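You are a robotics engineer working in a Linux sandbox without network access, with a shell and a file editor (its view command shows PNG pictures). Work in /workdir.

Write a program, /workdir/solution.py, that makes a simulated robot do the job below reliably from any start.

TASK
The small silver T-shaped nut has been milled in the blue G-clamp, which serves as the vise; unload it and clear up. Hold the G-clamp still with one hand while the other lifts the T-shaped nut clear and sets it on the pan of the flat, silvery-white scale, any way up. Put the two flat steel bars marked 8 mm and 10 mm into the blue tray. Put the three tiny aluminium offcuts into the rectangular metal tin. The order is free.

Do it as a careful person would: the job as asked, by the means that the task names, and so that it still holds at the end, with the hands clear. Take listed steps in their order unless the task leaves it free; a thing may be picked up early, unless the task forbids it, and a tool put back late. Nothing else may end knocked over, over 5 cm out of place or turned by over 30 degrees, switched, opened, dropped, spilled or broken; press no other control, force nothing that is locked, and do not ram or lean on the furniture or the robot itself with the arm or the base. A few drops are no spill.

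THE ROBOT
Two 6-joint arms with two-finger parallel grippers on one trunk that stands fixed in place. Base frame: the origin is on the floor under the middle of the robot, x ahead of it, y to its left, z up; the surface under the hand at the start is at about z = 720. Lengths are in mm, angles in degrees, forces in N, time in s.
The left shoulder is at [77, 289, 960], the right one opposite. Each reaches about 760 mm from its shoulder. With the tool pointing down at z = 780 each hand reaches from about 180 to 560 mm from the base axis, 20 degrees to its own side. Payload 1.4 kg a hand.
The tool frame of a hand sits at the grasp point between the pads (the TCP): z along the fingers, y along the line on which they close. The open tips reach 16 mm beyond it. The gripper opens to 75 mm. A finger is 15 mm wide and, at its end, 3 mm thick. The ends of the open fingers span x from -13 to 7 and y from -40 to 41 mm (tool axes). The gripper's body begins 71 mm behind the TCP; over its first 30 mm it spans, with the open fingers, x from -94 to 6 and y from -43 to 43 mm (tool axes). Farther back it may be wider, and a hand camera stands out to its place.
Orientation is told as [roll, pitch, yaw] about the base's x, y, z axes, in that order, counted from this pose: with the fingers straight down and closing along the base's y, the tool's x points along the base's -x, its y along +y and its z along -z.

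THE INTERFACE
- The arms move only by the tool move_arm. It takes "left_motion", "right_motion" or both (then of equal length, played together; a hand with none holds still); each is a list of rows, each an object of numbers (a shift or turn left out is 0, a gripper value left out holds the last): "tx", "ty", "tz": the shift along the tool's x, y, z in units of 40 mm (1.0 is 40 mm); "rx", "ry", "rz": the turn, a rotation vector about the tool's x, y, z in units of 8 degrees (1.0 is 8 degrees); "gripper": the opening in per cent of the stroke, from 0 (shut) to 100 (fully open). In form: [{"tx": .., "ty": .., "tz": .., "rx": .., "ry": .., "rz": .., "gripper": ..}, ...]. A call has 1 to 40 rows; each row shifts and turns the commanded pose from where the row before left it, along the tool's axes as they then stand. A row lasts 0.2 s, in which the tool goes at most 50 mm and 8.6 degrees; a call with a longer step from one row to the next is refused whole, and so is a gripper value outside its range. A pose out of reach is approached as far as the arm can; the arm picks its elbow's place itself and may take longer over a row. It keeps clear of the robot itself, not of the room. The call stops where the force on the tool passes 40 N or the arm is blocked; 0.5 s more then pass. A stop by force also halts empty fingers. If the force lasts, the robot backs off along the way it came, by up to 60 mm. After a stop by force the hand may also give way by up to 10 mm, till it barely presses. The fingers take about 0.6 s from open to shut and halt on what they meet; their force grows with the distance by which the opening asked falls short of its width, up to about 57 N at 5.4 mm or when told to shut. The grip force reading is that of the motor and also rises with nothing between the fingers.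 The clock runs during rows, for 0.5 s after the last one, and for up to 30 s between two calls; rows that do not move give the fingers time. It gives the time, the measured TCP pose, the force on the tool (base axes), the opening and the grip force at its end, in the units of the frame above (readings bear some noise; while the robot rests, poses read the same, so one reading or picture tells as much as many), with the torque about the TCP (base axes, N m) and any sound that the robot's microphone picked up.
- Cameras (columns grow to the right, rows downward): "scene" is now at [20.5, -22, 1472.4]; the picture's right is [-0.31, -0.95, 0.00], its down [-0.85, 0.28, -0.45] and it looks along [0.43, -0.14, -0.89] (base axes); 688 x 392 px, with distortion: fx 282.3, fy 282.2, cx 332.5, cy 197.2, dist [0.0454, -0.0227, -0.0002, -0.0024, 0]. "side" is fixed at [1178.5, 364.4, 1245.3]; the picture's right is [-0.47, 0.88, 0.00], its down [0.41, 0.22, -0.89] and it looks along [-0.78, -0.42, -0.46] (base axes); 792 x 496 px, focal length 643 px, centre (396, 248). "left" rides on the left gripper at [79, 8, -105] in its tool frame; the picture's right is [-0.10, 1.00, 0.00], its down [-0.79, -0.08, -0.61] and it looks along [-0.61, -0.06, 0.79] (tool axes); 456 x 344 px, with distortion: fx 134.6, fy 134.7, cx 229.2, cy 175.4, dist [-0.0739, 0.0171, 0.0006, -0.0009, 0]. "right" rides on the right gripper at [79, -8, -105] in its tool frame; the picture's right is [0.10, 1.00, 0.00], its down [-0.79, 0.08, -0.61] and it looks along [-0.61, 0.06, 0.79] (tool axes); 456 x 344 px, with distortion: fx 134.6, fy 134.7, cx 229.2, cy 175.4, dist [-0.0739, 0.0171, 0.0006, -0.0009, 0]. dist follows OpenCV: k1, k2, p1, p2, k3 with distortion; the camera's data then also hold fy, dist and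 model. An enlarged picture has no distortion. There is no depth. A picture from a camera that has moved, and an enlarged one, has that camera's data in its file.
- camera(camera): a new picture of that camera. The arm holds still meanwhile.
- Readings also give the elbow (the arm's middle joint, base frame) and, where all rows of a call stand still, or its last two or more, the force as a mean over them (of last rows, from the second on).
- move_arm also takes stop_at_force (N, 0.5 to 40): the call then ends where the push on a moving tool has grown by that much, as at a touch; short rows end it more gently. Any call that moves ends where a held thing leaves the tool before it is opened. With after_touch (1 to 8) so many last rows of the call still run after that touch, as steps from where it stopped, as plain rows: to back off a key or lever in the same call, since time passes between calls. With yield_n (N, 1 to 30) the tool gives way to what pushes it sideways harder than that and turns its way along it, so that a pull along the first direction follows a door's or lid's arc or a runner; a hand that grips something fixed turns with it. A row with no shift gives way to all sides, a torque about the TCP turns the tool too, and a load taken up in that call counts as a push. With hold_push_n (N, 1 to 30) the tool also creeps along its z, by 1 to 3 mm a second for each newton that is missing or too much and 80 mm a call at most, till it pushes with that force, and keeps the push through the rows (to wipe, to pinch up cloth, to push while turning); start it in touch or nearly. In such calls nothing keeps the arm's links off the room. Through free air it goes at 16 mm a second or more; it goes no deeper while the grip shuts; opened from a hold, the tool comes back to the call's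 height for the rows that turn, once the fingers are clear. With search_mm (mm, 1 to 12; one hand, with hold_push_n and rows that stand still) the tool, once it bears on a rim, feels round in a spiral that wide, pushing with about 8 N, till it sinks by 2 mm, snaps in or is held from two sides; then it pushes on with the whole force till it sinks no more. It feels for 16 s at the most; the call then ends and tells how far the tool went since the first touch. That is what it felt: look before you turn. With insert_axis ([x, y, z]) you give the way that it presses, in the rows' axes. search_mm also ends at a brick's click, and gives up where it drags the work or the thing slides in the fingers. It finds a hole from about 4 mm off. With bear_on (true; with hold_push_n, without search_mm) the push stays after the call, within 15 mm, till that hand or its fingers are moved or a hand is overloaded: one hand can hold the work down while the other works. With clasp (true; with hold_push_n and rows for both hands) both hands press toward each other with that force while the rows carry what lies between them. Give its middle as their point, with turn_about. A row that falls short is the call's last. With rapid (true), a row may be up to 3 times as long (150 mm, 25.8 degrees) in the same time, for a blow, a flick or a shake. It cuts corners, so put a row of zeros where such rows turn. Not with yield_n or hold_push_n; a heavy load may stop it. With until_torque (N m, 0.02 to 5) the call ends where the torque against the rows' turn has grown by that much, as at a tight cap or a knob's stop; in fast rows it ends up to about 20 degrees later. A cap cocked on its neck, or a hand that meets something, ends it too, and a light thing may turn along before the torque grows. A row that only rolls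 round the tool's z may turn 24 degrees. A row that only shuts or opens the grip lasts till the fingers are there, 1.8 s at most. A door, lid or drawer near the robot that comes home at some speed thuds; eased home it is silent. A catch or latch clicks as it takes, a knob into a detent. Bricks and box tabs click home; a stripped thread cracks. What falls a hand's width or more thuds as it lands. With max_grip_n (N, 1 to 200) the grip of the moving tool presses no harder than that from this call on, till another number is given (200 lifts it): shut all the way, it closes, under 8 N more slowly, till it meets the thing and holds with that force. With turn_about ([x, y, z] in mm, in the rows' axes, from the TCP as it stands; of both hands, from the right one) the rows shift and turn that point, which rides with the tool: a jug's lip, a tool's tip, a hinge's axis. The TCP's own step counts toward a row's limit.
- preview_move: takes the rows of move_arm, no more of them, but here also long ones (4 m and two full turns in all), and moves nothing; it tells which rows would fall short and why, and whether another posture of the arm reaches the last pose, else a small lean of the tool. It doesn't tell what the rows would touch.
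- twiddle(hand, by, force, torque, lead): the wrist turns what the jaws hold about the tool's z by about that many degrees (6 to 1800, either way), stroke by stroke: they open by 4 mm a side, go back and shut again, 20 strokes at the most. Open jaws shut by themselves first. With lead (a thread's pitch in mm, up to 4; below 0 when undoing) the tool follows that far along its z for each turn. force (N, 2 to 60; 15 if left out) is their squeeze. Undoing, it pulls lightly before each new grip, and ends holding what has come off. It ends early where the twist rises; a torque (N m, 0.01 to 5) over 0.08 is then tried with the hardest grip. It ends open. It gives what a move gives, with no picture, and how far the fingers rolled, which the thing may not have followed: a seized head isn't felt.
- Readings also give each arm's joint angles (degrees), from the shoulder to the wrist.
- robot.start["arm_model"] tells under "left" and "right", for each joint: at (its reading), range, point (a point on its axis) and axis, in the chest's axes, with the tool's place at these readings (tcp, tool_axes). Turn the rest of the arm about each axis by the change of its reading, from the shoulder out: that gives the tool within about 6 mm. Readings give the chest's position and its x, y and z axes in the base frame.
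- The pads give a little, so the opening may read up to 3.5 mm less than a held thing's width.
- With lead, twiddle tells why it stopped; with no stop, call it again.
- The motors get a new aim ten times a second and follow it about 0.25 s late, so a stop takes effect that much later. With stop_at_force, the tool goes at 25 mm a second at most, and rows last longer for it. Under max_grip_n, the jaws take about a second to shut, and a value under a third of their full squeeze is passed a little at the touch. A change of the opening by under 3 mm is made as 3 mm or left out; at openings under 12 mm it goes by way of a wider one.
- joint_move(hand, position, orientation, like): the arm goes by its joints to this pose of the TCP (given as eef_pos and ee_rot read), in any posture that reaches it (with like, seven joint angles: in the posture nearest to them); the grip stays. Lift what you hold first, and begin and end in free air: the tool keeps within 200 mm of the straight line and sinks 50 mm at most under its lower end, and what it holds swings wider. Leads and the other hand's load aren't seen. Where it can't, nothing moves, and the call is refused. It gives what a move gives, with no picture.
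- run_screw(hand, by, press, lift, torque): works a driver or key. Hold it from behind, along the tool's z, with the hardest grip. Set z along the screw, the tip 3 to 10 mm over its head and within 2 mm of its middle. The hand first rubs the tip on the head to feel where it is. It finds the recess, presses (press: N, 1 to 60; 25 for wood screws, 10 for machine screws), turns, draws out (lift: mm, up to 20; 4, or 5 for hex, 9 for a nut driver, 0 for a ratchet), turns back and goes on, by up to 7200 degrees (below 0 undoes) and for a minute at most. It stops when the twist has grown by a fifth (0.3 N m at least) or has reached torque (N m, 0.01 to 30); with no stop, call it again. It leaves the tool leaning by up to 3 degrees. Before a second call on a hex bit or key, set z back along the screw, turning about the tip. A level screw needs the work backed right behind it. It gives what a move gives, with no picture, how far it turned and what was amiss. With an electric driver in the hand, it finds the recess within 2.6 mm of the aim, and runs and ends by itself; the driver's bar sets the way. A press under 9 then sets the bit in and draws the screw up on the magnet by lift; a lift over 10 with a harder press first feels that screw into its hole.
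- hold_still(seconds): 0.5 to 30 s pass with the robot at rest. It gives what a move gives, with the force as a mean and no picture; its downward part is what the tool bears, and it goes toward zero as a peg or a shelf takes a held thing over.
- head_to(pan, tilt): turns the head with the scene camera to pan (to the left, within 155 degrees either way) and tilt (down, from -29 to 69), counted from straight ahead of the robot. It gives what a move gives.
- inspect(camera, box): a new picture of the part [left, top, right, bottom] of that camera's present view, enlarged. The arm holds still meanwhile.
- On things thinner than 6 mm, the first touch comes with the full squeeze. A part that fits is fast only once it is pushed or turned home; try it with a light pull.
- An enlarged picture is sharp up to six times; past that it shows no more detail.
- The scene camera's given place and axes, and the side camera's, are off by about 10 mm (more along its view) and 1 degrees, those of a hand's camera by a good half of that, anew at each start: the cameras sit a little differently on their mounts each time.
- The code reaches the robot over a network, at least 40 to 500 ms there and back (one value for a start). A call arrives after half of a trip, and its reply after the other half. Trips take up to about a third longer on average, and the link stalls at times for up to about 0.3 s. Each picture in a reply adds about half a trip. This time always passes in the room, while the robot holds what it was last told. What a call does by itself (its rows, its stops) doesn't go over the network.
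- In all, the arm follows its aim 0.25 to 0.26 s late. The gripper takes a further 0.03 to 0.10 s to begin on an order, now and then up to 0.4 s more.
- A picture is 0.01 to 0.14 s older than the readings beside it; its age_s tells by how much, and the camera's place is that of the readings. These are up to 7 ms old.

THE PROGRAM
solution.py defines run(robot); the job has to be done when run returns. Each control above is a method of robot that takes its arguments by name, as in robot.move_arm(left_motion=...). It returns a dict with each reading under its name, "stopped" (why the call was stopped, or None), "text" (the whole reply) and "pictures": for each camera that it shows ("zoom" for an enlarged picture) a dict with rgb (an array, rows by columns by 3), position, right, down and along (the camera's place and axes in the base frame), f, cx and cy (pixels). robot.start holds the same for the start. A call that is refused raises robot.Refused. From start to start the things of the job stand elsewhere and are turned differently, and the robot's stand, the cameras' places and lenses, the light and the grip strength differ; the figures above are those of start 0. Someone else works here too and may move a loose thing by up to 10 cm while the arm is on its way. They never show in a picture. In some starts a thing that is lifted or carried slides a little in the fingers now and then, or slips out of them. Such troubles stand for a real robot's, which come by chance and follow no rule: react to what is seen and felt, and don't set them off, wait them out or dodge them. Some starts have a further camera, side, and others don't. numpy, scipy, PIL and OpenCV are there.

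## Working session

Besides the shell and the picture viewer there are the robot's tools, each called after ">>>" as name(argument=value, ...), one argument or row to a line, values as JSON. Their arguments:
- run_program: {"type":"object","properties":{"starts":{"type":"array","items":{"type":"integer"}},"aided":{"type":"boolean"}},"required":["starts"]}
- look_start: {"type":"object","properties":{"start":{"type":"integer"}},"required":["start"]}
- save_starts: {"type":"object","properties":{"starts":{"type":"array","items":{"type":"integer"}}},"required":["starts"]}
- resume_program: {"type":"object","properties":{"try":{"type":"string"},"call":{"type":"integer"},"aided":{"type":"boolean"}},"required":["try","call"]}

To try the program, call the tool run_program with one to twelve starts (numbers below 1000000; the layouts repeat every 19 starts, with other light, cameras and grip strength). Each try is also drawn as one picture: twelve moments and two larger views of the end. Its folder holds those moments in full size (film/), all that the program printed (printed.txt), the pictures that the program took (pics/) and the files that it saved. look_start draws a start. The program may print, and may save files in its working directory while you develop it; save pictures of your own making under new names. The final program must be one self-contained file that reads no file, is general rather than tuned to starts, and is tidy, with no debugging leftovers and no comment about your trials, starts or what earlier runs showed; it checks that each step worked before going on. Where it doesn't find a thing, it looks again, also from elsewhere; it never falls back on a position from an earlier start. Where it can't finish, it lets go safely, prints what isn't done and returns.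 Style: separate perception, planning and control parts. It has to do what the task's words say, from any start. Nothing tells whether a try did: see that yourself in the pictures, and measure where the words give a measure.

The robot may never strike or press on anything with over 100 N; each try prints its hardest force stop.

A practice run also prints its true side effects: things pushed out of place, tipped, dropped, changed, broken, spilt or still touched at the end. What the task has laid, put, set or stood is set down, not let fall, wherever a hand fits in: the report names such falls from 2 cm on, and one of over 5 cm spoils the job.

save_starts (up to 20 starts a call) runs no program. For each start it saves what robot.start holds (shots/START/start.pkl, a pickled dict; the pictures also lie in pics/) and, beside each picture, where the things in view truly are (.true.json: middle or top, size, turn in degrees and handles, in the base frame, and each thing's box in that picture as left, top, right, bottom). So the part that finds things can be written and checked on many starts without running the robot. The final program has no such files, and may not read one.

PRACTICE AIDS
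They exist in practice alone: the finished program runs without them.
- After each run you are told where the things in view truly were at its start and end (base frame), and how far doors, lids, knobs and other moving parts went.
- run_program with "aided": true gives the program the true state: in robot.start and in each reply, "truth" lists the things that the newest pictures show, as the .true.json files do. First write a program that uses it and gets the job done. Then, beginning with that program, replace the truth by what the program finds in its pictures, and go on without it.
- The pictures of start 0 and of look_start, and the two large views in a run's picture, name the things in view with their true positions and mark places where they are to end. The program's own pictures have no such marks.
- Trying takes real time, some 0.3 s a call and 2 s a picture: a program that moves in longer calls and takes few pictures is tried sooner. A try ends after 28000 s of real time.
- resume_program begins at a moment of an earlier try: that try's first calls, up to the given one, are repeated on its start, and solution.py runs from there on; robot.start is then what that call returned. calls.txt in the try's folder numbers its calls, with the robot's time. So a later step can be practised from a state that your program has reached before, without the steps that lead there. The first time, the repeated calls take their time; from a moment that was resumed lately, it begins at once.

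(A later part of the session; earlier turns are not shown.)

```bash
            costs = (np.square(degrees(skew) / (9 if long else 14)) + BARRED * (np.abs(skew) > radians(40 if long else 45))
                     + np.square(degrees(roll) / (3.5 if long else 5)) + np.square((degrees(lean) - 18) / 25)
                     + np.square(slide / (0.1 * length)) + shortfall(spare, 12, 4) + self.reach_cost(hand, tools))
            return self.with_dear_part(costs, lambda chosen: self.obstacle_cost(
                tools[chosen], Gripper.fingers(opening[chosen]), thing.level, [thing]))

        best, total = self.minimise(cost, [(bearing - 2.3, bearing + 2.3), radians(leans), radians([-12, 12]),
                                           (-0.3 * length, 0.3 * length), (4, 12)])
        tool, opening, _, across = (values[0] for values in poses(best))
        return Grasp(total, hand, thing, inverse(frame) @ tool, opening, across, best[0, 1], best[0, 2])

    def load(self, grasp):
        """Points on a grasped part, in the tool frame."""
        length, width, height = self.world.size(grasp.thing)
        grid = cuboid(np.linspace(-length, length, int(length / 8) + 1) / 2, np.linspace(-width, width, 4) / 2, (0, height))
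        return apply(inverse(grasp.local), grid)

    def drop(self, grasp, holder, floor, spots, leeway):
        """The best pose at which to set a grasped part down near one of a holder's spots."""
        frame, load = self.world.frame(holder), self.load(grasp)
        bearing, level = self.bearing(grasp.hand, frame[:3, 3]), holder.level + floor
        points = np.concatenate([load, Gripper.fingers(grasp.width + 2 * RELEASE_SPARE)])
        skip = [grasp.thing] + [holder] * (holder.shape is SCALE)
        tilt_scale = 6 if grasp.thing.shape is BAR else 14

        def poses(trials):
            spot = spots[np.minimum(trials[:, 0].astype(int), len(spots) - 1)] + trials[:, 1:3]
            turned = pose(axes=attitude(*trials[:, 3:].T))
            middle = apply(frame, np.insert(spot, 2, 0, 1)) - apply(turned, load.mean(0))
            middle[:, 2] = level + 1 - apply(turned, points)[..., 2].min(1)
            return pose(middle) @ turned

        def cost(trials):
            tools = poses(trials)
            tilt = degrees(np.hypot(trials[:, 4] - grasp.lean, trials[:, 5] - grasp.roll))
            costs = (np.square(trials[:, 1:3] / leeway).sum(1) + np.square(tilt / tilt_scale)
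                     + 0.3 * np.square(trials[:, 3] - bearing) + self.reach_cost(grasp.hand, tools))
            return self.with_dear_part(costs, lambda chosen: self.obstacle_cost(tools[chosen], points, level, skip), 300)

        best, total = self.minimise(cost, [(0, len(spots)), *[(-side, side) for side in leeway],
                                           (bearing - 1.9, bearing + 1.9), radians([0, 54]), radians([-12, 12])], 1500)
        return Drop(total, holder, inverse(frame) @ poses(best)[0])

    def arm_balls(self, hand, tools, opening):
        """Balls (centres and radii) that cover the hand and the forearm at each pose."""
        kinematics = self.world.models[hand].kinematics
        links = kinematics.links(kinematics.solve(tools)[0])
        fingers = Gripper.fingers(opening)[1::5]
        parts = [(apply(tools, fingers), 4), (apply(tools, Gripper.BALLS[:, :3]), Gripper.BALLS[:, 3]),
                 (apply(links[4], np.outer([-30, -65], X)), 32), (apply(links[3], np.outer([0, 35], Z)), 42),
                 (apply(links[2], vectors(-60, 0, np.arange(0, 240, 45))), 36)]
        radii = [np.broadcast_to(radius, centres.shape[-2]) for centres, radius in parts]
        return np.concatenate([centres for centres, _ in parts], -2), np.concatenate(radii)

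    def arm_gap(self, hand, tools, opening, other_tools, other_opening):
        """For each pose of one hand, the least distance between the arms over all poses of the other."""
        centres, radii = self.arm_balls(hand, tools, opening)
        others, other_radii = self.arm_balls(other_hand(hand), other_tools, other_opening)
        gaps = [cKDTree(others[:, other_radii == radius].reshape(-1, 3)).query(centres)[0] - radius
                for radius in np.unique(other_radii)]
        return (np.min(gaps, 0) - radii).min(-1)

    def hold(self, clamp, grasp, onward):
        """The best way for the other hand to grip the clamp's frame or screw while a grasp is made."""
        hand, frame = other_hand(grasp.hand), self.world.frame(clamp)
        bearing = self.bearing(hand, frame[:3, 3])
        working = raised(self.world.frame(grasp.thing) @ grasp.local, np.array([0, 35, 70, 105]))

        def poses(trials):
            index = np.minimum(trials[:, 0].astype(int), len(HOLDS) - 1)
            start, end = (apply(frame, HOLDS[index, k:k + 3]) for k in (0, 3))
            middle, width = start + (trials[:, :1] - index[:, None]) * (end - start), HOLDS[index, 6]
            heading = np.arctan2(*(end - start).T[1::-1]) + trials[:, 1]
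            heading += np.pi * (np.cos(heading - bearing - trials[:, 5]) < 0)
            opening = width + 2 * trials[:, 4]
            band = middle[:, 2:] - 2, middle[:, 2:] + 2
            return pinch_pose(attitude(heading, *trials[:, 2:4].T), middle[:, :2], middle[:, 2] - 10, band, opening), opening, width

        def cost(trials):
            tools, opening, width = poses(trials)
            costs = (np.square(degrees(trials[:, 1]) / 4) + np.square(degrees(trials[:, 3]) / 7) + 0.5 * (width < 15)
                     + np.square((degrees(trials[:, 2]) - 18) / 30) + shortfall(trials[:, 4], 10, 4)
                     + self.reach_cost(hand, tools))

            def dear(chosen):
                fingers = Gripper.fingers(opening[chosen])
                inside = self.distance(carry_points(tools[chosen], fingers), within=12.0).min(1)
                gap, later = (self.arm_gap(hand, tools[chosen], 45, poses_of_other, grasp.opening)
                              for poses_of_other in (working, onward))
                return (self.obstacle_cost(tools[chosen], fingers, BENCH, [clamp]) + clearance_cost(inside, 8)
                        + shortfall(gap, 45, 9) + BARRED * (gap < 12) + np.minimum(shortfall(later, 35, 8), 6))
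            return self.with_dear_part(costs, dear, 500)

        best, total = self.minimise(cost, [(0, len(HOLDS)), radians([-8, 8]), radians([0, 52]), radians([-15, 15]),
                                           (6, 10), (-0.6, 0.6)], 1200)
        tool, opening, width = (values[0] for values in poses(best))
        return Grasp(total, hand, clamp, inverse(frame) @ tool, opening, width, best[0, 2], best[0, 3])

    def viewpoint(self, hand, point, turn=0.0, lean=0.3, distance=220.0, steepness=1.0):
        """A pose from which the hand's camera looks down on a point, past the fingers."""
        eye, bearing = self.world.models[hand].eye(), self.bearing(hand, point)

        def poses(trials):
            tools = pose(point + trials[:, :3], attitude(trials[:, 3], trials[:, 4]))
            return raised(tools, np.maximum(BENCH + TRAVEL_HEIGHT + 10 - lowest(tools, Gripper.STROKE), 0))

        def cost(trials):
            tools = poses(trials)
            sight = point - apply(tools, eye[:3, 3])
            aside = np.arccos(np.clip((unit(sight) * (tools[:, :3, :3] @ unit(Z - 0.3 * X))).sum(1), -1, 1))
            return (np.square(aside / 0.3) + np.square(steepness * np.arccos(-unit(sight)[:, 2]) / 0.5)
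                    + np.square((np.linalg.norm(sight, axis=1) - distance) / 50) + 3 * self.reach_cost(hand, tools)
                    + np.square((trials[:, 3] - bearing - turn) / 0.25) + np.square((trials[:, 4] - lean) / 0.25))

        best, _ = self.minimise(cost, [(-300, 300), (-300, 300), (80, 230), (bearing - 1.2, bearing + 1.2), (0, 0.8)])
        return poses(best)[0]

    def route(self, hand, start, goal, opening):
        """Waypoints that rise from one pose, cross above everything by turning the joints, and sink to another."""
        model = self.world.models[hand]
        ends = np.array([start, goal])
        high = raised(ends, np.maximum(BENCH + TRAVEL_HEIGHT - lowest(ends, opening), 0))
        joints = model.kinematics.solve(model.reading(high))[0]
        share = np.linspace(0, 1, 3 + int(np.abs(joints[1] - joints[0]).max() / radians(6)))[1:-1]
        across = model.tool(model.kinematics.forward(joints[0] + np.outer(share, joints[1] - joints[0])))
        bottom = lowest(high, opening)
        across = raised(across, bottom[0] + share * (bottom[1] - bottom[0]) - lowest(across, opening))
        return np.concatenate([high[:1], across, high[1:], ends[1:]])

    def standoff(self, grasp):
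        """The least height above a grasp from which the hand's camera sees the part well."""
        tool, eye = self.world.frame(grasp.thing) @ grasp.local, self.world.models[grasp.hand].eye()
        heights = TRAVEL_HEIGHT + np.array([0, 30, 60, 90])
        shares = [self.world.in_sight(grasp.thing, apply(raised(tool, height), eye[:3, 3])) for height in heights]
        return heights[np.argmax(np.minimum(shares, 0.9))]


def other_hand(hand):
    return HANDS[1 - HANDS.index(hand)]


def holdable_lines():
    """Stretches of the clamp that two fingers can grip: both ends and the width."""
    line = clamp_centre_line()
    screw = [[start, *SCREW_AXIS, end, *SCREW_AXIS, 11.6] for start, end in ((-76, -62), (-15, 0))]
    return np.array([[*a, *b, 21.5] for a, b in zip(line, line[1:])] + screw)


HOLDS = holdable_lines()
RELEASE_SPARE = 7.0
E
cat > src/f_control.py <<'E'


# ======================================================================================
# Control
# ======================================================================================

class Trouble(Exception):
    """A step did not go as planned."""


def read_pose(reply, hand):
    axes = Rotation.from_euler("xyz", reply[hand + "_ee_rot"], degrees=True).as_matrix() @ DOWN
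    return pose(reply[hand + "_eef_pos"], axes)


class Arm:
    """Drives one arm. Poses here are those that the motors read."""

    FRICTION = radians([0.15, 0.75, 0.4, 0.3, 0.15, 0.25])
    ROW_TURN = radians(7)
    ROWS_PER_CALL = 40

    def __init__(self, robot, hand, reply):
        self.robot, self.hand = robot, hand
        self.kinematics = Kinematics(reply["chest position"], hand)
        self.read(reply)
        self.restart(self.reading)
        self.wide = View(robot.camera(camera=hand)["pictures"][hand], hand)
        self.mount = inverse(self.reading) @ self.wide.given
        self.parking = self.kinematics.forward(radians([90 * self.kinematics.side, 5, 95, 80, 0, 0]))

    def read(self, reply):
        self.reading, self.opening = read_pose(reply, self.hand), reply[self.hand + "_opening"]

    def restart(self, command):
        self.command, self.aim = command, self.joints(command)
        self.lead, self.trim = np.zeros((2, 6))

    def joints(self, reading):
        return np.clip(self.kinematics.solve(reading)[0], self.kinematics.LOW - 0.04, self.kinematics.HIGH + 0.04)

    def send(self, rows, **options):
        for first in range(0, len(rows), self.ROWS_PER_CALL):
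            motion = {self.hand + "_motion": rows[first:first + self.ROWS_PER_CALL]}
            reply = self.robot.move_arm(**motion, **options)
            self.read(reply)
            if reply["stopped"]:
                self.restart(self.reading)
                raise Trouble(f"the {self.hand} arm {reply['stopped']}")

    def rows_to(self, command, stride):
        """The rows that take the commanded pose straight to another."""
        distance, angle = apart(self.command, command)
        count = max(1, int(np.ceil(max(distance / stride, angle / self.ROW_TURN))))
        path = blend(self.command, command, np.linspace(0, 1, count + 1))
        self.command = command
        numbers = [(*step[:3, 3] / 40, *degrees(rotvec(step[:3, :3])) / 8) for step in inverse(path[:-1]) @ path[1:]]
        return [dict(zip(("tx", "ty", "tz", "rx", "ry", "rz"), map(float, row))) for row in numbers]

    def follow(self, waypoints, stride=30.0, opening=None):
        """Run through waypoints, starting and ending gently and leading each joint by its friction."""
        path = [self.kinematics.forward(self.aim), *waypoints]
        lengths = [max(distance, stride * angle / self.ROW_TURN, 1e-3) for distance, angle in map(apart, path, path[1:])]
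        marks, rows = np.cumsum([0] + lengths), []
        ease = np.minimum(np.arange(1, 3 + int(marks[-1] / stride)) * 0.45, 1)
        ease = np.minimum(ease, ease[::-1])
        for mark in np.cumsum(ease) / ease.sum() * marks[-1]:
            index = min(np.searchsorted(marks, mark), len(lengths)) - 1
            aim = self.joints(blend(path[index], path[index + 1], (mark - marks[index]) / lengths[index]))
            self.lead = np.clip(self.lead + 2 * (aim - self.aim), -self.FRICTION, self.FRICTION)
            self.trim *= np.exp(-np.abs(aim - self.aim).max() / 0.5)
            self.aim = aim
            rows += self.rows_to(self.kinematics.forward(aim + self.lead + self.trim), 45.0)
        if opening is not None:
            rows[min(len(rows) - 1, 3)]["gripper"] = float(100 * opening / Gripper.STROKE)
        self.send(rows)
        if apart(self.reading, path[-1])[0] > 30:
            self.restart(self.reading)
            raise Trouble(f"the {self.hand} arm did not get where it was sent")

    def learn_lag(self):
        """Add to later commands most of what the joints now lack."""
        self.trim += 0.8 * np.clip(self.aim - self.joints(self.reading), -0.03, 0.03)

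    def grip(self, opening):
        self.send([{"gripper": float(100 * min(opening / Gripper.STROKE, 1))}])

    def settle_parked(self):
        """Give the robot the parking pose outright, so that the commanded pose is known again."""
        turns = Rotation.from_matrix(self.parking[:3, :3] @ DOWN).as_euler("xyz", degrees=True)
        self.read(self.robot.joint_move(hand=self.hand, position=self.parking[:3, 3].tolist(), orientation=turns.tolist()))
        self.restart(self.parking)

    def picture(self, point, zoom):
        """An enlarged picture round a point that is given in the camera's frame."""
        box = self.wide.box(self.wide.pixels(point), zoom)
        return View(self.robot.inspect(camera=self.hand, box=box)["pictures"]["zoom"], self.hand)


class Head:
    """Covers the bench with enlarged pictures from the scene camera."""

    FOCAL = 1250.0

    def __init__(self, robot):
        self.robot = robot

    def pictures(self, pan, roots):
        self.robot.head_to(pan=pan, tilt=58)
        wide = View(self.robot.camera(camera="scene")["pictures"]["scene"], "scene")
        grid = cuboid(*[np.arange(low, high + 1, 20) for low, high in World.REGION.T], [BENCH + 15])
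        grid = grid[np.min([np.linalg.norm((grid - root)[:, :2], axis=1) for root in roots], 0) < 800]
        pixels = np.clip(wide.pixels(apply(inverse(wide.given), grid)), 0, wide.size)
        zoom = self.FOCAL / wide.focal[0]
        width, height = wide.size / zoom
        boxes = []
        for row in self.centres(pixels[:, 1], height):
            band = pixels[np.abs(pixels[:, 1] - row) < height / 3, 0]
            boxes += [wide.box(np.array([column, row]), zoom) for column in self.centres(band, width)]
        return [View(self.robot.inspect(camera="scene", box=box)["pictures"]["zoom"], "scene") for box in boxes]

    @staticmethod
    def centres(values, size):
        """The middles of overlapping tiles that cover a range."""
        low, high = values.min() + size / 2, values.max() - size / 2
        return np.linspace(low, high, 1 + int(np.ceil(max(high - low, 0) / (0.9 * size))))
E
cat > src/g_job.py <<'E'


# ======================================================================================
# The job
# ======================================================================================

class Hand:
    """An arm together with its error model: it moves to true poses and looks at the world."""

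    def __init__(self, arm, world, planner):
        self.arm, self.world, self.planner = arm, world, planner
        self.name, self.model = arm.hand, world.models[arm.hand]
        self.load = None

    def tool(self):
        return self.model.tool(self.arm.reading)

    def aimed(self):
        return self.model.tool(self.arm.kinematics.forward(self.arm.aim))

    def travel(self, goal, opening=None):
        route = self.planner.route(self.name, self.aimed(), goal, Gripper.STROKE if opening is None else opening)
        self.arm.follow(self.model.reading(route), opening=opening)

    def park(self):
        if apart(self.arm.reading, self.arm.parking)[0] > 30:
            self.travel(self.model.tool(self.arm.parking))

    def step(self, goal, stride=12.0):
        self.arm.follow([self.model.reading(goal)], stride)

    def descend(self, goal, heights):
        """Sink towards a pose in steps, correcting at each for how the arm trailed in the last."""
        for height in heights:
            self.step(raised(goal, height))
            if height > 0:
                self.arm.learn_lag()

    def look(self, point, zooms, others=()):
        """Take pictures round a point, with the robot's own parts masked out."""
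        camera = self.tool() @ self.model.eye()
        views = [self.arm.picture(apply(inverse(camera), point), zoom) for zoom in zooms]
        hulls = [apply(inverse(camera), hull) for hand in (self, *others) for hull in hand.hulls()]
        for view in views:
            view.block(hulls)
        return views

    def hulls(self):
        pieces = Gripper.hulls(self.arm.opening)
        if self.load is not None:
            pieces.append(self.load.mean(0) + 1.25 * (self.load - self.load.mean(0)))
        return [apply(self.tool(), piece) for piece in pieces]


class Job:
    ROUNDS = 10

    def __init__(self, robot):
        reply = robot.hold_still(seconds=0.5)
        arms = {name: Arm(robot, name, reply) for name in HANDS}
        self.robot, self.head, self.world = robot, Head(robot), World(arms)
        self.planner = Planner(self.world)
        self.hands = {name: Hand(arm, self.world, self.planner) for name, arm in arms.items()}
        self.stowed = {goal.part: [] for goal in GOALS}
        self.calibrated = set()

    def run(self):
        for hand in self.hands.values():
            self.find_fingertips(hand)
        for _ in range(self.ROUNDS):
            try:
                self.survey()
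                if not self.work():
                    break
            except Trouble as trouble:
                print("Trouble:", trouble)
                self.recover()
        for hand in self.hands.values():
            hand.park()

    def find_fingertips(self, hand):
        if hand.arm.opening < Gripper.STROKE - 1:
            hand.arm.grip(Gripper.STROKE)
        return self.world.calibrate_mount(hand.arm.picture(apply(inverse(hand.arm.mount), 10 * Z), 3.0))

    def recover(self):
        for hand in self.hands.values():
            hand.arm.grip(max(hand.arm.opening + 14, 30))
            hand.load = None
        for hand in self.hands.values():
            hand.park()
            hand.arm.settle_parked()

    def survey(self):
        for hand in self.hands.values():
            hand.park()
        world = self.world
        views = self.head.pictures(0, [hand.arm.kinematics.root for hand in self.hands.values()])
        world.forget()
        for shape in (SCALE, TRAY, CLAMP, TIN):
            world.find(views, shape, 1)
        for goal in GOALS[::-1]:
            wanted = goal.count - len(self.stowed[goal.part])
            if wanted:
                world.find(views, goal.part, wanted)
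            for holder in world.all(goal.holder):
                for local in self.stowed[goal.part]:
                    frame = world.frame(holder) @ local
                    world.things.append(world.new_thing(goal.part, place_of(frame), BENCH + goal.floor))
        world.map_clutter(views)

    def loose(self, shape):
        return [thing for thing in self.world.all(shape) if thing.level == BENCH]

    def work(self):
        busy = False
        for goal in GOALS:
            for thing in self.loose(goal.part):
                self.calibrate()
                self.put_away(thing, goal)
                busy = True
        return busy

    def calibrate(self):
        for hand in self.hands.values():
            if hand.name in self.calibrated:
                continue
            self.hands[other_hand(hand.name)].park()
            root = hand.arm.kinematics.root
            large = sorted((self.world.frame(thing)[:3, 3] for thing in self.world.things if thing.shape.radius > 50),
                           key=lambda point: np.linalg.norm(point - root))
            clamp = self.world.frame(self.world.all(CLAMP)[0])[:3, 3]
            side = hand.arm.kinematics.side
            for point, turn, lean in (((large[0] + large[1]) / 2, 0, 0.1), (large[0], -0.9 * side, 0.3), (clamp, 0.5 * side, 0.7)):
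                hand.travel(self.planner.viewpoint(hand.name, point, turn, lean, 280, 0.3))
                self.world.observe(hand.look(point, [1.6, 2.6]))
            self.calibrated.add(hand.name)

    def plan(self, thing, goal, holder):
        options = []
        for name in HANDS:
            for leans in ((0, 54),):
                grasp = self.planner.grasp(name, thing, leans)
                if grasp.cost < BARRED:
                    drop = self.planner.drop(grasp, holder, goal.floor, goal.spots, goal.leeway)
                    options.append((grasp.cost + drop.cost, grasp, drop))
        options = [option for option in options if option[0] < BARRED]
        if not options:
            raise Trouble(f"no way to take the {thing.shape.name} to the {holder.shape.name}")
        return sorted(options, key=lambda option: option[0])

    def plan_hold(self, options, clamp):
        plans = []
        for cost, grasp, drop in options:
            hold = self.planner.hold(clamp, grasp, self.onward(grasp, drop))
            plans.append((cost + hold.cost, grasp, drop, hold))
        cost, grasp, drop, hold = min(plans, key=lambda plan: plan[0])
        if cost > BARRED:
            raise Trouble("no way to hold the clamp")
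        return grasp, drop, hold

    def onward(self, grasp, drop):
        start, end = self.world.frame(grasp.thing) @ grasp.local, self.world.frame(drop.holder) @ drop.local
        return self.planner.route(grasp.hand, start, end, grasp.opening)

    def put_away(self, thing, goal):
        holder = self.world.all(goal.holder)[0]
        options = self.plan(thing, goal, holder)
        (_, grasp, drop), hold = options[0], None
        if thing.shape is NUT:
            grasp, drop, hold = self.plan_hold(options, self.world.all(CLAMP)[0])
        hand, helper = self.hands[grasp.hand], self.hands[other_hand(grasp.hand)]
        if hold:
            hand.park()
            self.take(helper, hold)
            self.world.belief.loosen(hold.thing.slot[:3], [1.5, 1.5, 0.015])
            clear = self.planner.arm_gap(helper.name, helper.tool()[None], hold.opening, self.onward(grasp, drop), grasp.opening)[0]
        else:
            helper.park()
        self.take(hand, grasp, [helper] if hold else [])
        hand.load = self.planner.load(grasp)
        self.world.things.remove(thing)
        hand.step(raised(hand.aimed(), TRAVEL_HEIGHT), 15)
        if hold and clear < 20:
            self.let_go(helper, hold.opening)
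            helper.park()
            hold = None
        self.set_down(hand, grasp, drop, goal, [helper] if hold else [])
        if hold:
            self.let_go(helper, hold.opening)

    def let_go(self, hand, opening):
        hand.arm.grip(opening)
        hand.load = None
        hand.step(raised(hand.aimed(), TRAVEL_HEIGHT), 15)

    def confirm(self, hand, thing, point, zooms, others):
        fit = self.world.observe(hand.look(point, zooms, others))
        if fit.extent.get(thing, 0) > 10 and fit.support[thing] < 0.4:
            raise Trouble(f"the {thing.shape.name} is not where it was")

    def take(self, hand, grasp, others=()):
        def goal():
            return self.world.frame(grasp.thing) @ grasp.local

        point = apply(goal(), 12 * Z)
        hand.travel(raised(goal(), self.planner.standoff(grasp)), grasp.opening)
        self.confirm(hand, grasp.thing, point, [1.7, 3.4], others)
        hand.descend(goal(), [max(grasp.thing.shape.size[2], 27 * (grasp.thing.shape is NUT)) + 16])
        self.confirm(hand, grasp.thing, point, [2.2], others)
        hand.descend(goal(), [16, 7, 0])
        hand.arm.grip(0)
        if not grasp.width - 6 < hand.arm.opening < grasp.opening - 5:
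            raise Trouble(f"the {hand.name} hand missed the {grasp.thing.shape.name}")

    def set_down(self, hand, grasp, drop, goal, others):
        def tool():
            return self.world.frame(drop.holder) @ drop.local

        point = apply(tool(), hand.load.mean(0))
        hand.travel(raised(tool(), TRAVEL_HEIGHT))
        self.confirm(hand, drop.holder, point, [1.5], others)
        hand.descend(tool(), [45, 18, 7, 0])
        frame = hand.tool() @ inverse(grasp.local)
        self.let_go(hand, hand.arm.opening + 2 * RELEASE_SPARE + 2)
        hand.travel(self.planner.viewpoint(hand.name, point, 0, 0.2, 200, 2.0), Gripper.STROKE) if not others else None
        views = hand.look(point, [1.7, 3.4], others)
        self.world.observe(views)
        trial = self.world.try_thing(views, goal.part, place_of(frame), BENCH + goal.floor, (4, 4, 0.2))
        print("placed", goal.part.name, round(trial.likeness, 2))
        if trial.likeness > 0.4:
            frame = self.world.frame(self.world.accept(trial))
        else:
            self.world.things.append(self.world.new_thing(goal.part, place_of(frame), BENCH + goal.floor))
        self.stowed[goal.part].append(inverse(self.world.frame(drop.holder)) @ frame)


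def place_of(frame):
    return np.array([frame[0, 3], frame[1, 3], np.arctan2(frame[1, 0], frame[0, 0])])


def run(robot):
    Job(robot).run()
E
python3 - <<'E'
s=open('/workdir/dev/lib.py').read()
s=s.replace("def read_pose(r,h): return pose(r[h+'_eef_pos'],Rotation.from_euler('xyz',r[h+'_ee_rot'],degrees=True).as_matrix()@DOWN)\n","")
s+='''
def true_world(n):
    st=pickle.load(open(f'/workdir/shots/{n%19}/start.pkl','rb'));W=stub_world(st)
    for t in all_truth(n):
        s,m=truth_state(t);W.things.append(Thing(s,W.belief.add(m,np.full(6,.1))))
    W.clutter=cKDTree(np.array([[0,0.]]));return W
'''
open('/workdir/dev/lib.py','w').write(s)
E
cat > dev/t19.py <<'E'
from lib import *
def desc(W,g):
    T=W.frame(g.thing)@g.local;K=W.models[g.hand].kinematics;y=g.local[:3,1];sk=degrees(wrap(4*np.arctan2(y[1],y[0]))/4)
    return '%s c%.1f l%d r%d s%d m%d'%(g.hand[0],g.cost,degrees(g.lean),degrees(g.roll),sk,degrees(K.margin(T)))
for n in map(int,sys.argv[1:]):
    W=true_world(n);P=Planner(W);J=Job.__new__(Job);J.world=W;J.planner=P;out=[];t0=time.time()
    for goal in GOALS:
        for t in J.loose(goal.part):
            try:
                H=W.all(goal.holder)[0];o=J.plan(t,goal,H);_,g,d=o[0];x=''
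                if goal.part is NUT:
                    g,d,h=J.plan_hold(o,W.all(CLAMP)[0]);T=(W.frame(h.thing)@h.local)[None]
                    x=' HOLD '+desc(W,h)+' at %s gap %d %d'%(h.local[:2,3].round(),P.arm_gap(h.hand,T,45,raised(W.frame(t)@g.local,np.array([0,35,70])),g.opening)[0],P.arm_gap(h.hand,T,45,J.onward(g,d),g.opening)[0])
                out.append(t.shape.name[0].upper()+' '+desc(W,g)+' d%.1f'%d.cost+x)
                f=W.frame(H)@d.local@inverse(g.local);W.things.remove(t);W.things.append(W.new_thing(goal.part,place_of(f),BENCH+goal.floor))
            except Trouble as e: out.append('!! %s %s'%(e,W.frame(t)[:2,3]))
    print(n,'%.0fs'%(time.time()-t0),' | '.join(out))
E
python3 dev/t19.py 0 1 2 3 4 5 6 7 8 > dev/o1.txt 2>&1 & python3 dev/t19.py 9 10 11 12 13 14 15 16 17 18 > dev/o2.txt 2>&1; wait; cat dev/o1.txt dev/o2.txt
```

```text
0 14s O l c0.1 l22 r0 s0 m10 d0.0 | O l c0.0 l22 r0 s0 m31 d0.6 | O l c0.3 l27 r-1 s0 m13 d0.7 | B r c0.0 l19 r0 s0 m58 d0.1 | B r c0.4 l13 r-2 s0 m10 d1.8 | !! no way to hold the clamp [602. -95.]
1 14s O l c1.6 l45 r-1 s-4 m10 d0.4 | O l c0.0 l16 r0 s0 m47 d0.2 | O l c0.2 l27 r0 s0 m24 d0.1 | B r c0.0 l17 r0 s0 m48 d0.1 | B r c0.4 l27 r0 s0 m46 d2.1 | !! no way to hold the clamp [602. -78.]
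2 14s O l c4.4 l50 r-7 s0 m8 d0.5 | O l c0.1 l18 r0 s0 m35 d0.1 | O l c0.0 l17 r0 s0 m64 d0.2 | B r c0.0 l20 r0 s0 m48 d0.1 | B r c0.0 l14 r0 s1 m41 d2.2 | N r c0.1 l23 r0 s-1 m56 d0.0 HOLD l c21.1 l49 r14 s-29 m32 at [-32.  32.] gap 12 28
3 13s O l c1.8 l48 r1 s5 m9 d0.7 | O l c0.4 l30 r0 s-1 m14 d0.0 | O l c0.1 l23 r0 s0 m11 d0.1 | B r c0.0 l13 r0 s0 m16 d0.1 | B r c0.0 l14 r0 s0 m24 d2.0 | N r c0.3 l24 r1 s-1 m27 d0.0 HOLD l c19.7 l48 r14 s-30 m9 at [-33.  32.] gap 12 29
4 13s O l c0.4 l33 r0 s-3 m16 d0.1 | O l c0.2 l29 r0 s-1 m15 d0.2 | O l c0.0 l22 r0 s0 m20 d0.3 | B r c0.2 l25 r0 s0 m67 d0.1 | B r c0.1 l23 r0 s0 m11 d2.2 | !! no way to hold the clamp [ 602. -158.]
5 11s O l c0.4 l32 r0 s0 m10 d0.1 | O l c0.0 l16 r0 s0 m42 d0.0 | O l c0.0 l17 r0 s0 m58 d0.2 | B r c0.0 l17 r0 s0 m62 d0.2 | B r c0.0 l19 r0 s0 m56 d2.8 | N r c0.1 l22 r0 s-3 m50 d0.0 HOLD l c21.0 l47 r14 s-30 m28 at [-30.  36.] gap 12 29
6 10s O l c9.1 l50 r8 s22 m4 d0.4 | O r c0.1 l26 r0 s0 m19 d0.3 | O r c0.0 l18 r0 s0 m45 d0.0 | B r c0.1 l13 r0 s0 m41 d0.1 | B r c0.2 l19 r0 s0 m13 d0.3 | !! no way to hold the clamp [ 602. -253.]
7 14s O l c0.1 l25 r0 s0 m9 d0.0 | O l c0.1 l25 r0 s-2 m9 d0.3 | O l c0.0 l16 r0 s0 m58 d0.2 | B r c0.1 l22 r0 s0 m65 d0.2 | B r c0.0 l18 r0 s0 m43 d1.8 | N r c0.2 l21 r0 s-2 m45 d0.0 HOLD l c18.9 l49 r14 s-31 m24 at [-31.  33.] gap 13 29
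8 12s O l c0.1 l23 r0 s0 m10 d0.0 | O l c0.1 l17 r0 s1 m55 d0.1 | O l c0.0 l18 r0 s-1 m43 d0.2 | B r c0.0 l21 r0 s0 m68 d0.1 | B r c0.1 l10 r0 s0 m43 d2.0 | !! no way to hold the clamp [552. -99.]
9 15s O l c0.1 l18 r0 s0 m19 d0.0 | O l c0.0 l18 r0 s0 m47 d0.6 | O l c0.2 l13 r0 s1 m55 d0.7 | B l c0.0 l19 r0 s0 m64 d0.1 | B r c1.6 l36 r-2 s-6 m10 d0.3 | !! no way to hold the clamp [602.  17.]
10 12s O l c0.0 l19 r0 s0 m31 d0.0 | O l c0.0 l18 r0 s1 m63 d0.3 | O l c0.0 l16 r0 s0 m55 d0.5 | B r c0.0 l16 r0 s0 m46 d0.2 | B r c0.2 l22 r0 s0 m52 d2.0 | !! no way to hold the clamp [ 502. -197.]
11 14s O l c0.0 l21 r0 s1 m24 d0.0 | O l c0.2 l20 r0 s0 m35 d0.3 | O l c0.0 l13 r0 s0 m33 d0.6 | B r c0.1 l22 r0 s0 m23 d0.2 | B r c0.0 l17 r0 s0 m18 d0.1 | N r c0.1 l23 r0 s-3 m37 d0.0 HOLD l c20.8 l50 r14 s-30 m18 at [-32.  32.] gap 12 28
12 13s O l c0.0 l19 r0 s0 m14 d0.0 | O l c0.0 l20 r0 s0 m18 d0.0 | O l c0.0 l15 r0 s0 m18 d0.2 | B l c0.0 l21 r0 s0 m54 d0.1 | B l c8.8 l44 r-7 s-14 m9 d0.1 | !! no way to hold the clamp [573. 279.]
13 12s O l c2.3 l39 r0 s14 m8 d0.2 | O l c0.1 l17 r0 s0 m24 d0.1 | O l c0.0 l15 r0 s0 m52 d0.3 | B r c0.0 l20 r0 s0 m23 d0.1 | B r c2.3 l19 r2 s0 m8 d2.0 | !! no way to hold the clamp [ 502. -202.]
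14 12s O l c0.3 l28 r0 s2 m10 d0.0 | O l c0.0 l17 r0 s0 m58 d0.0 | O l c0.0 l19 r0 s0 m46 d0.1 | B r c0.1 l17 r0 s-1 m44 d0.1 | B r c0.0 l16 r0 s0 m49 d1.9 | N r c0.1 l22 r0 s-3 m39 d0.0 HOLD l c26.7 l45 r14 s-26 m27 at [-29.  38.] gap 12 27
15 14s O l c0.3 l30 r0 s0 m16 d0.0 | O l c0.1 l23 r0 s0 m63 d0.4 | O l c0.1 l13 r0 s0 m24 d0.7 | B l c0.0 l18 r0 s0 m45 d0.1 | B r c0.1 l22 r0 s0 m18 d0.3 | !! no way to hold the clamp [552.  13.]
16 15s O l c0.2 l26 r1 s0 m9 d0.0 | O l c0.0 l17 r0 s1 m17 d0.4 | O l c0.0 l17 r0 s0 m50 d0.5 | B r c0.0 l22 r0 s0 m28 d0.1 | B r c0.1 l14 r0 s1 m39 d2.1 | N r c0.1 l23 r0 s-2 m41 d0.0 HOLD l c23.5 l50 r14 s-28 m21 at [-30.  36.] gap 12 26
17 13s O l c0.0 l22 r0 s0 m28 d0.0 | O l c0.0 l18 r0 s0 m51 d0.3 | O l c0.0 l15 r0 s1 m9 d0.6 | B r c0.1 l12 r0 s1 m43 d0.1 | B r c0.0 l15 r0 s0 m62 d2.3 | N r c0.1 l22 r0 s-2 m65 d0.0 HOLD l c19.2 l49 r14 s-32 m31 at [-32.  32.] gap 12 29
18 13s O l c0.2 l29 r0 s-1 m14 d0.1 | O l c0.0 l21 r0 s0 m59 d0.2 | O l c0.0 l19 r0 s-1 m50 d0.3 | B r c0.1 l13 r0 s1 m60 d0.0 | B r c0.0 l17 r0 s-1 m50 d0.1 | N r c0.1 l22 r0 s-1 m62 d0.0 HOLD l c19.9 l48 r14 s-31 m29 at [-32.  33.] gap 12 29
```

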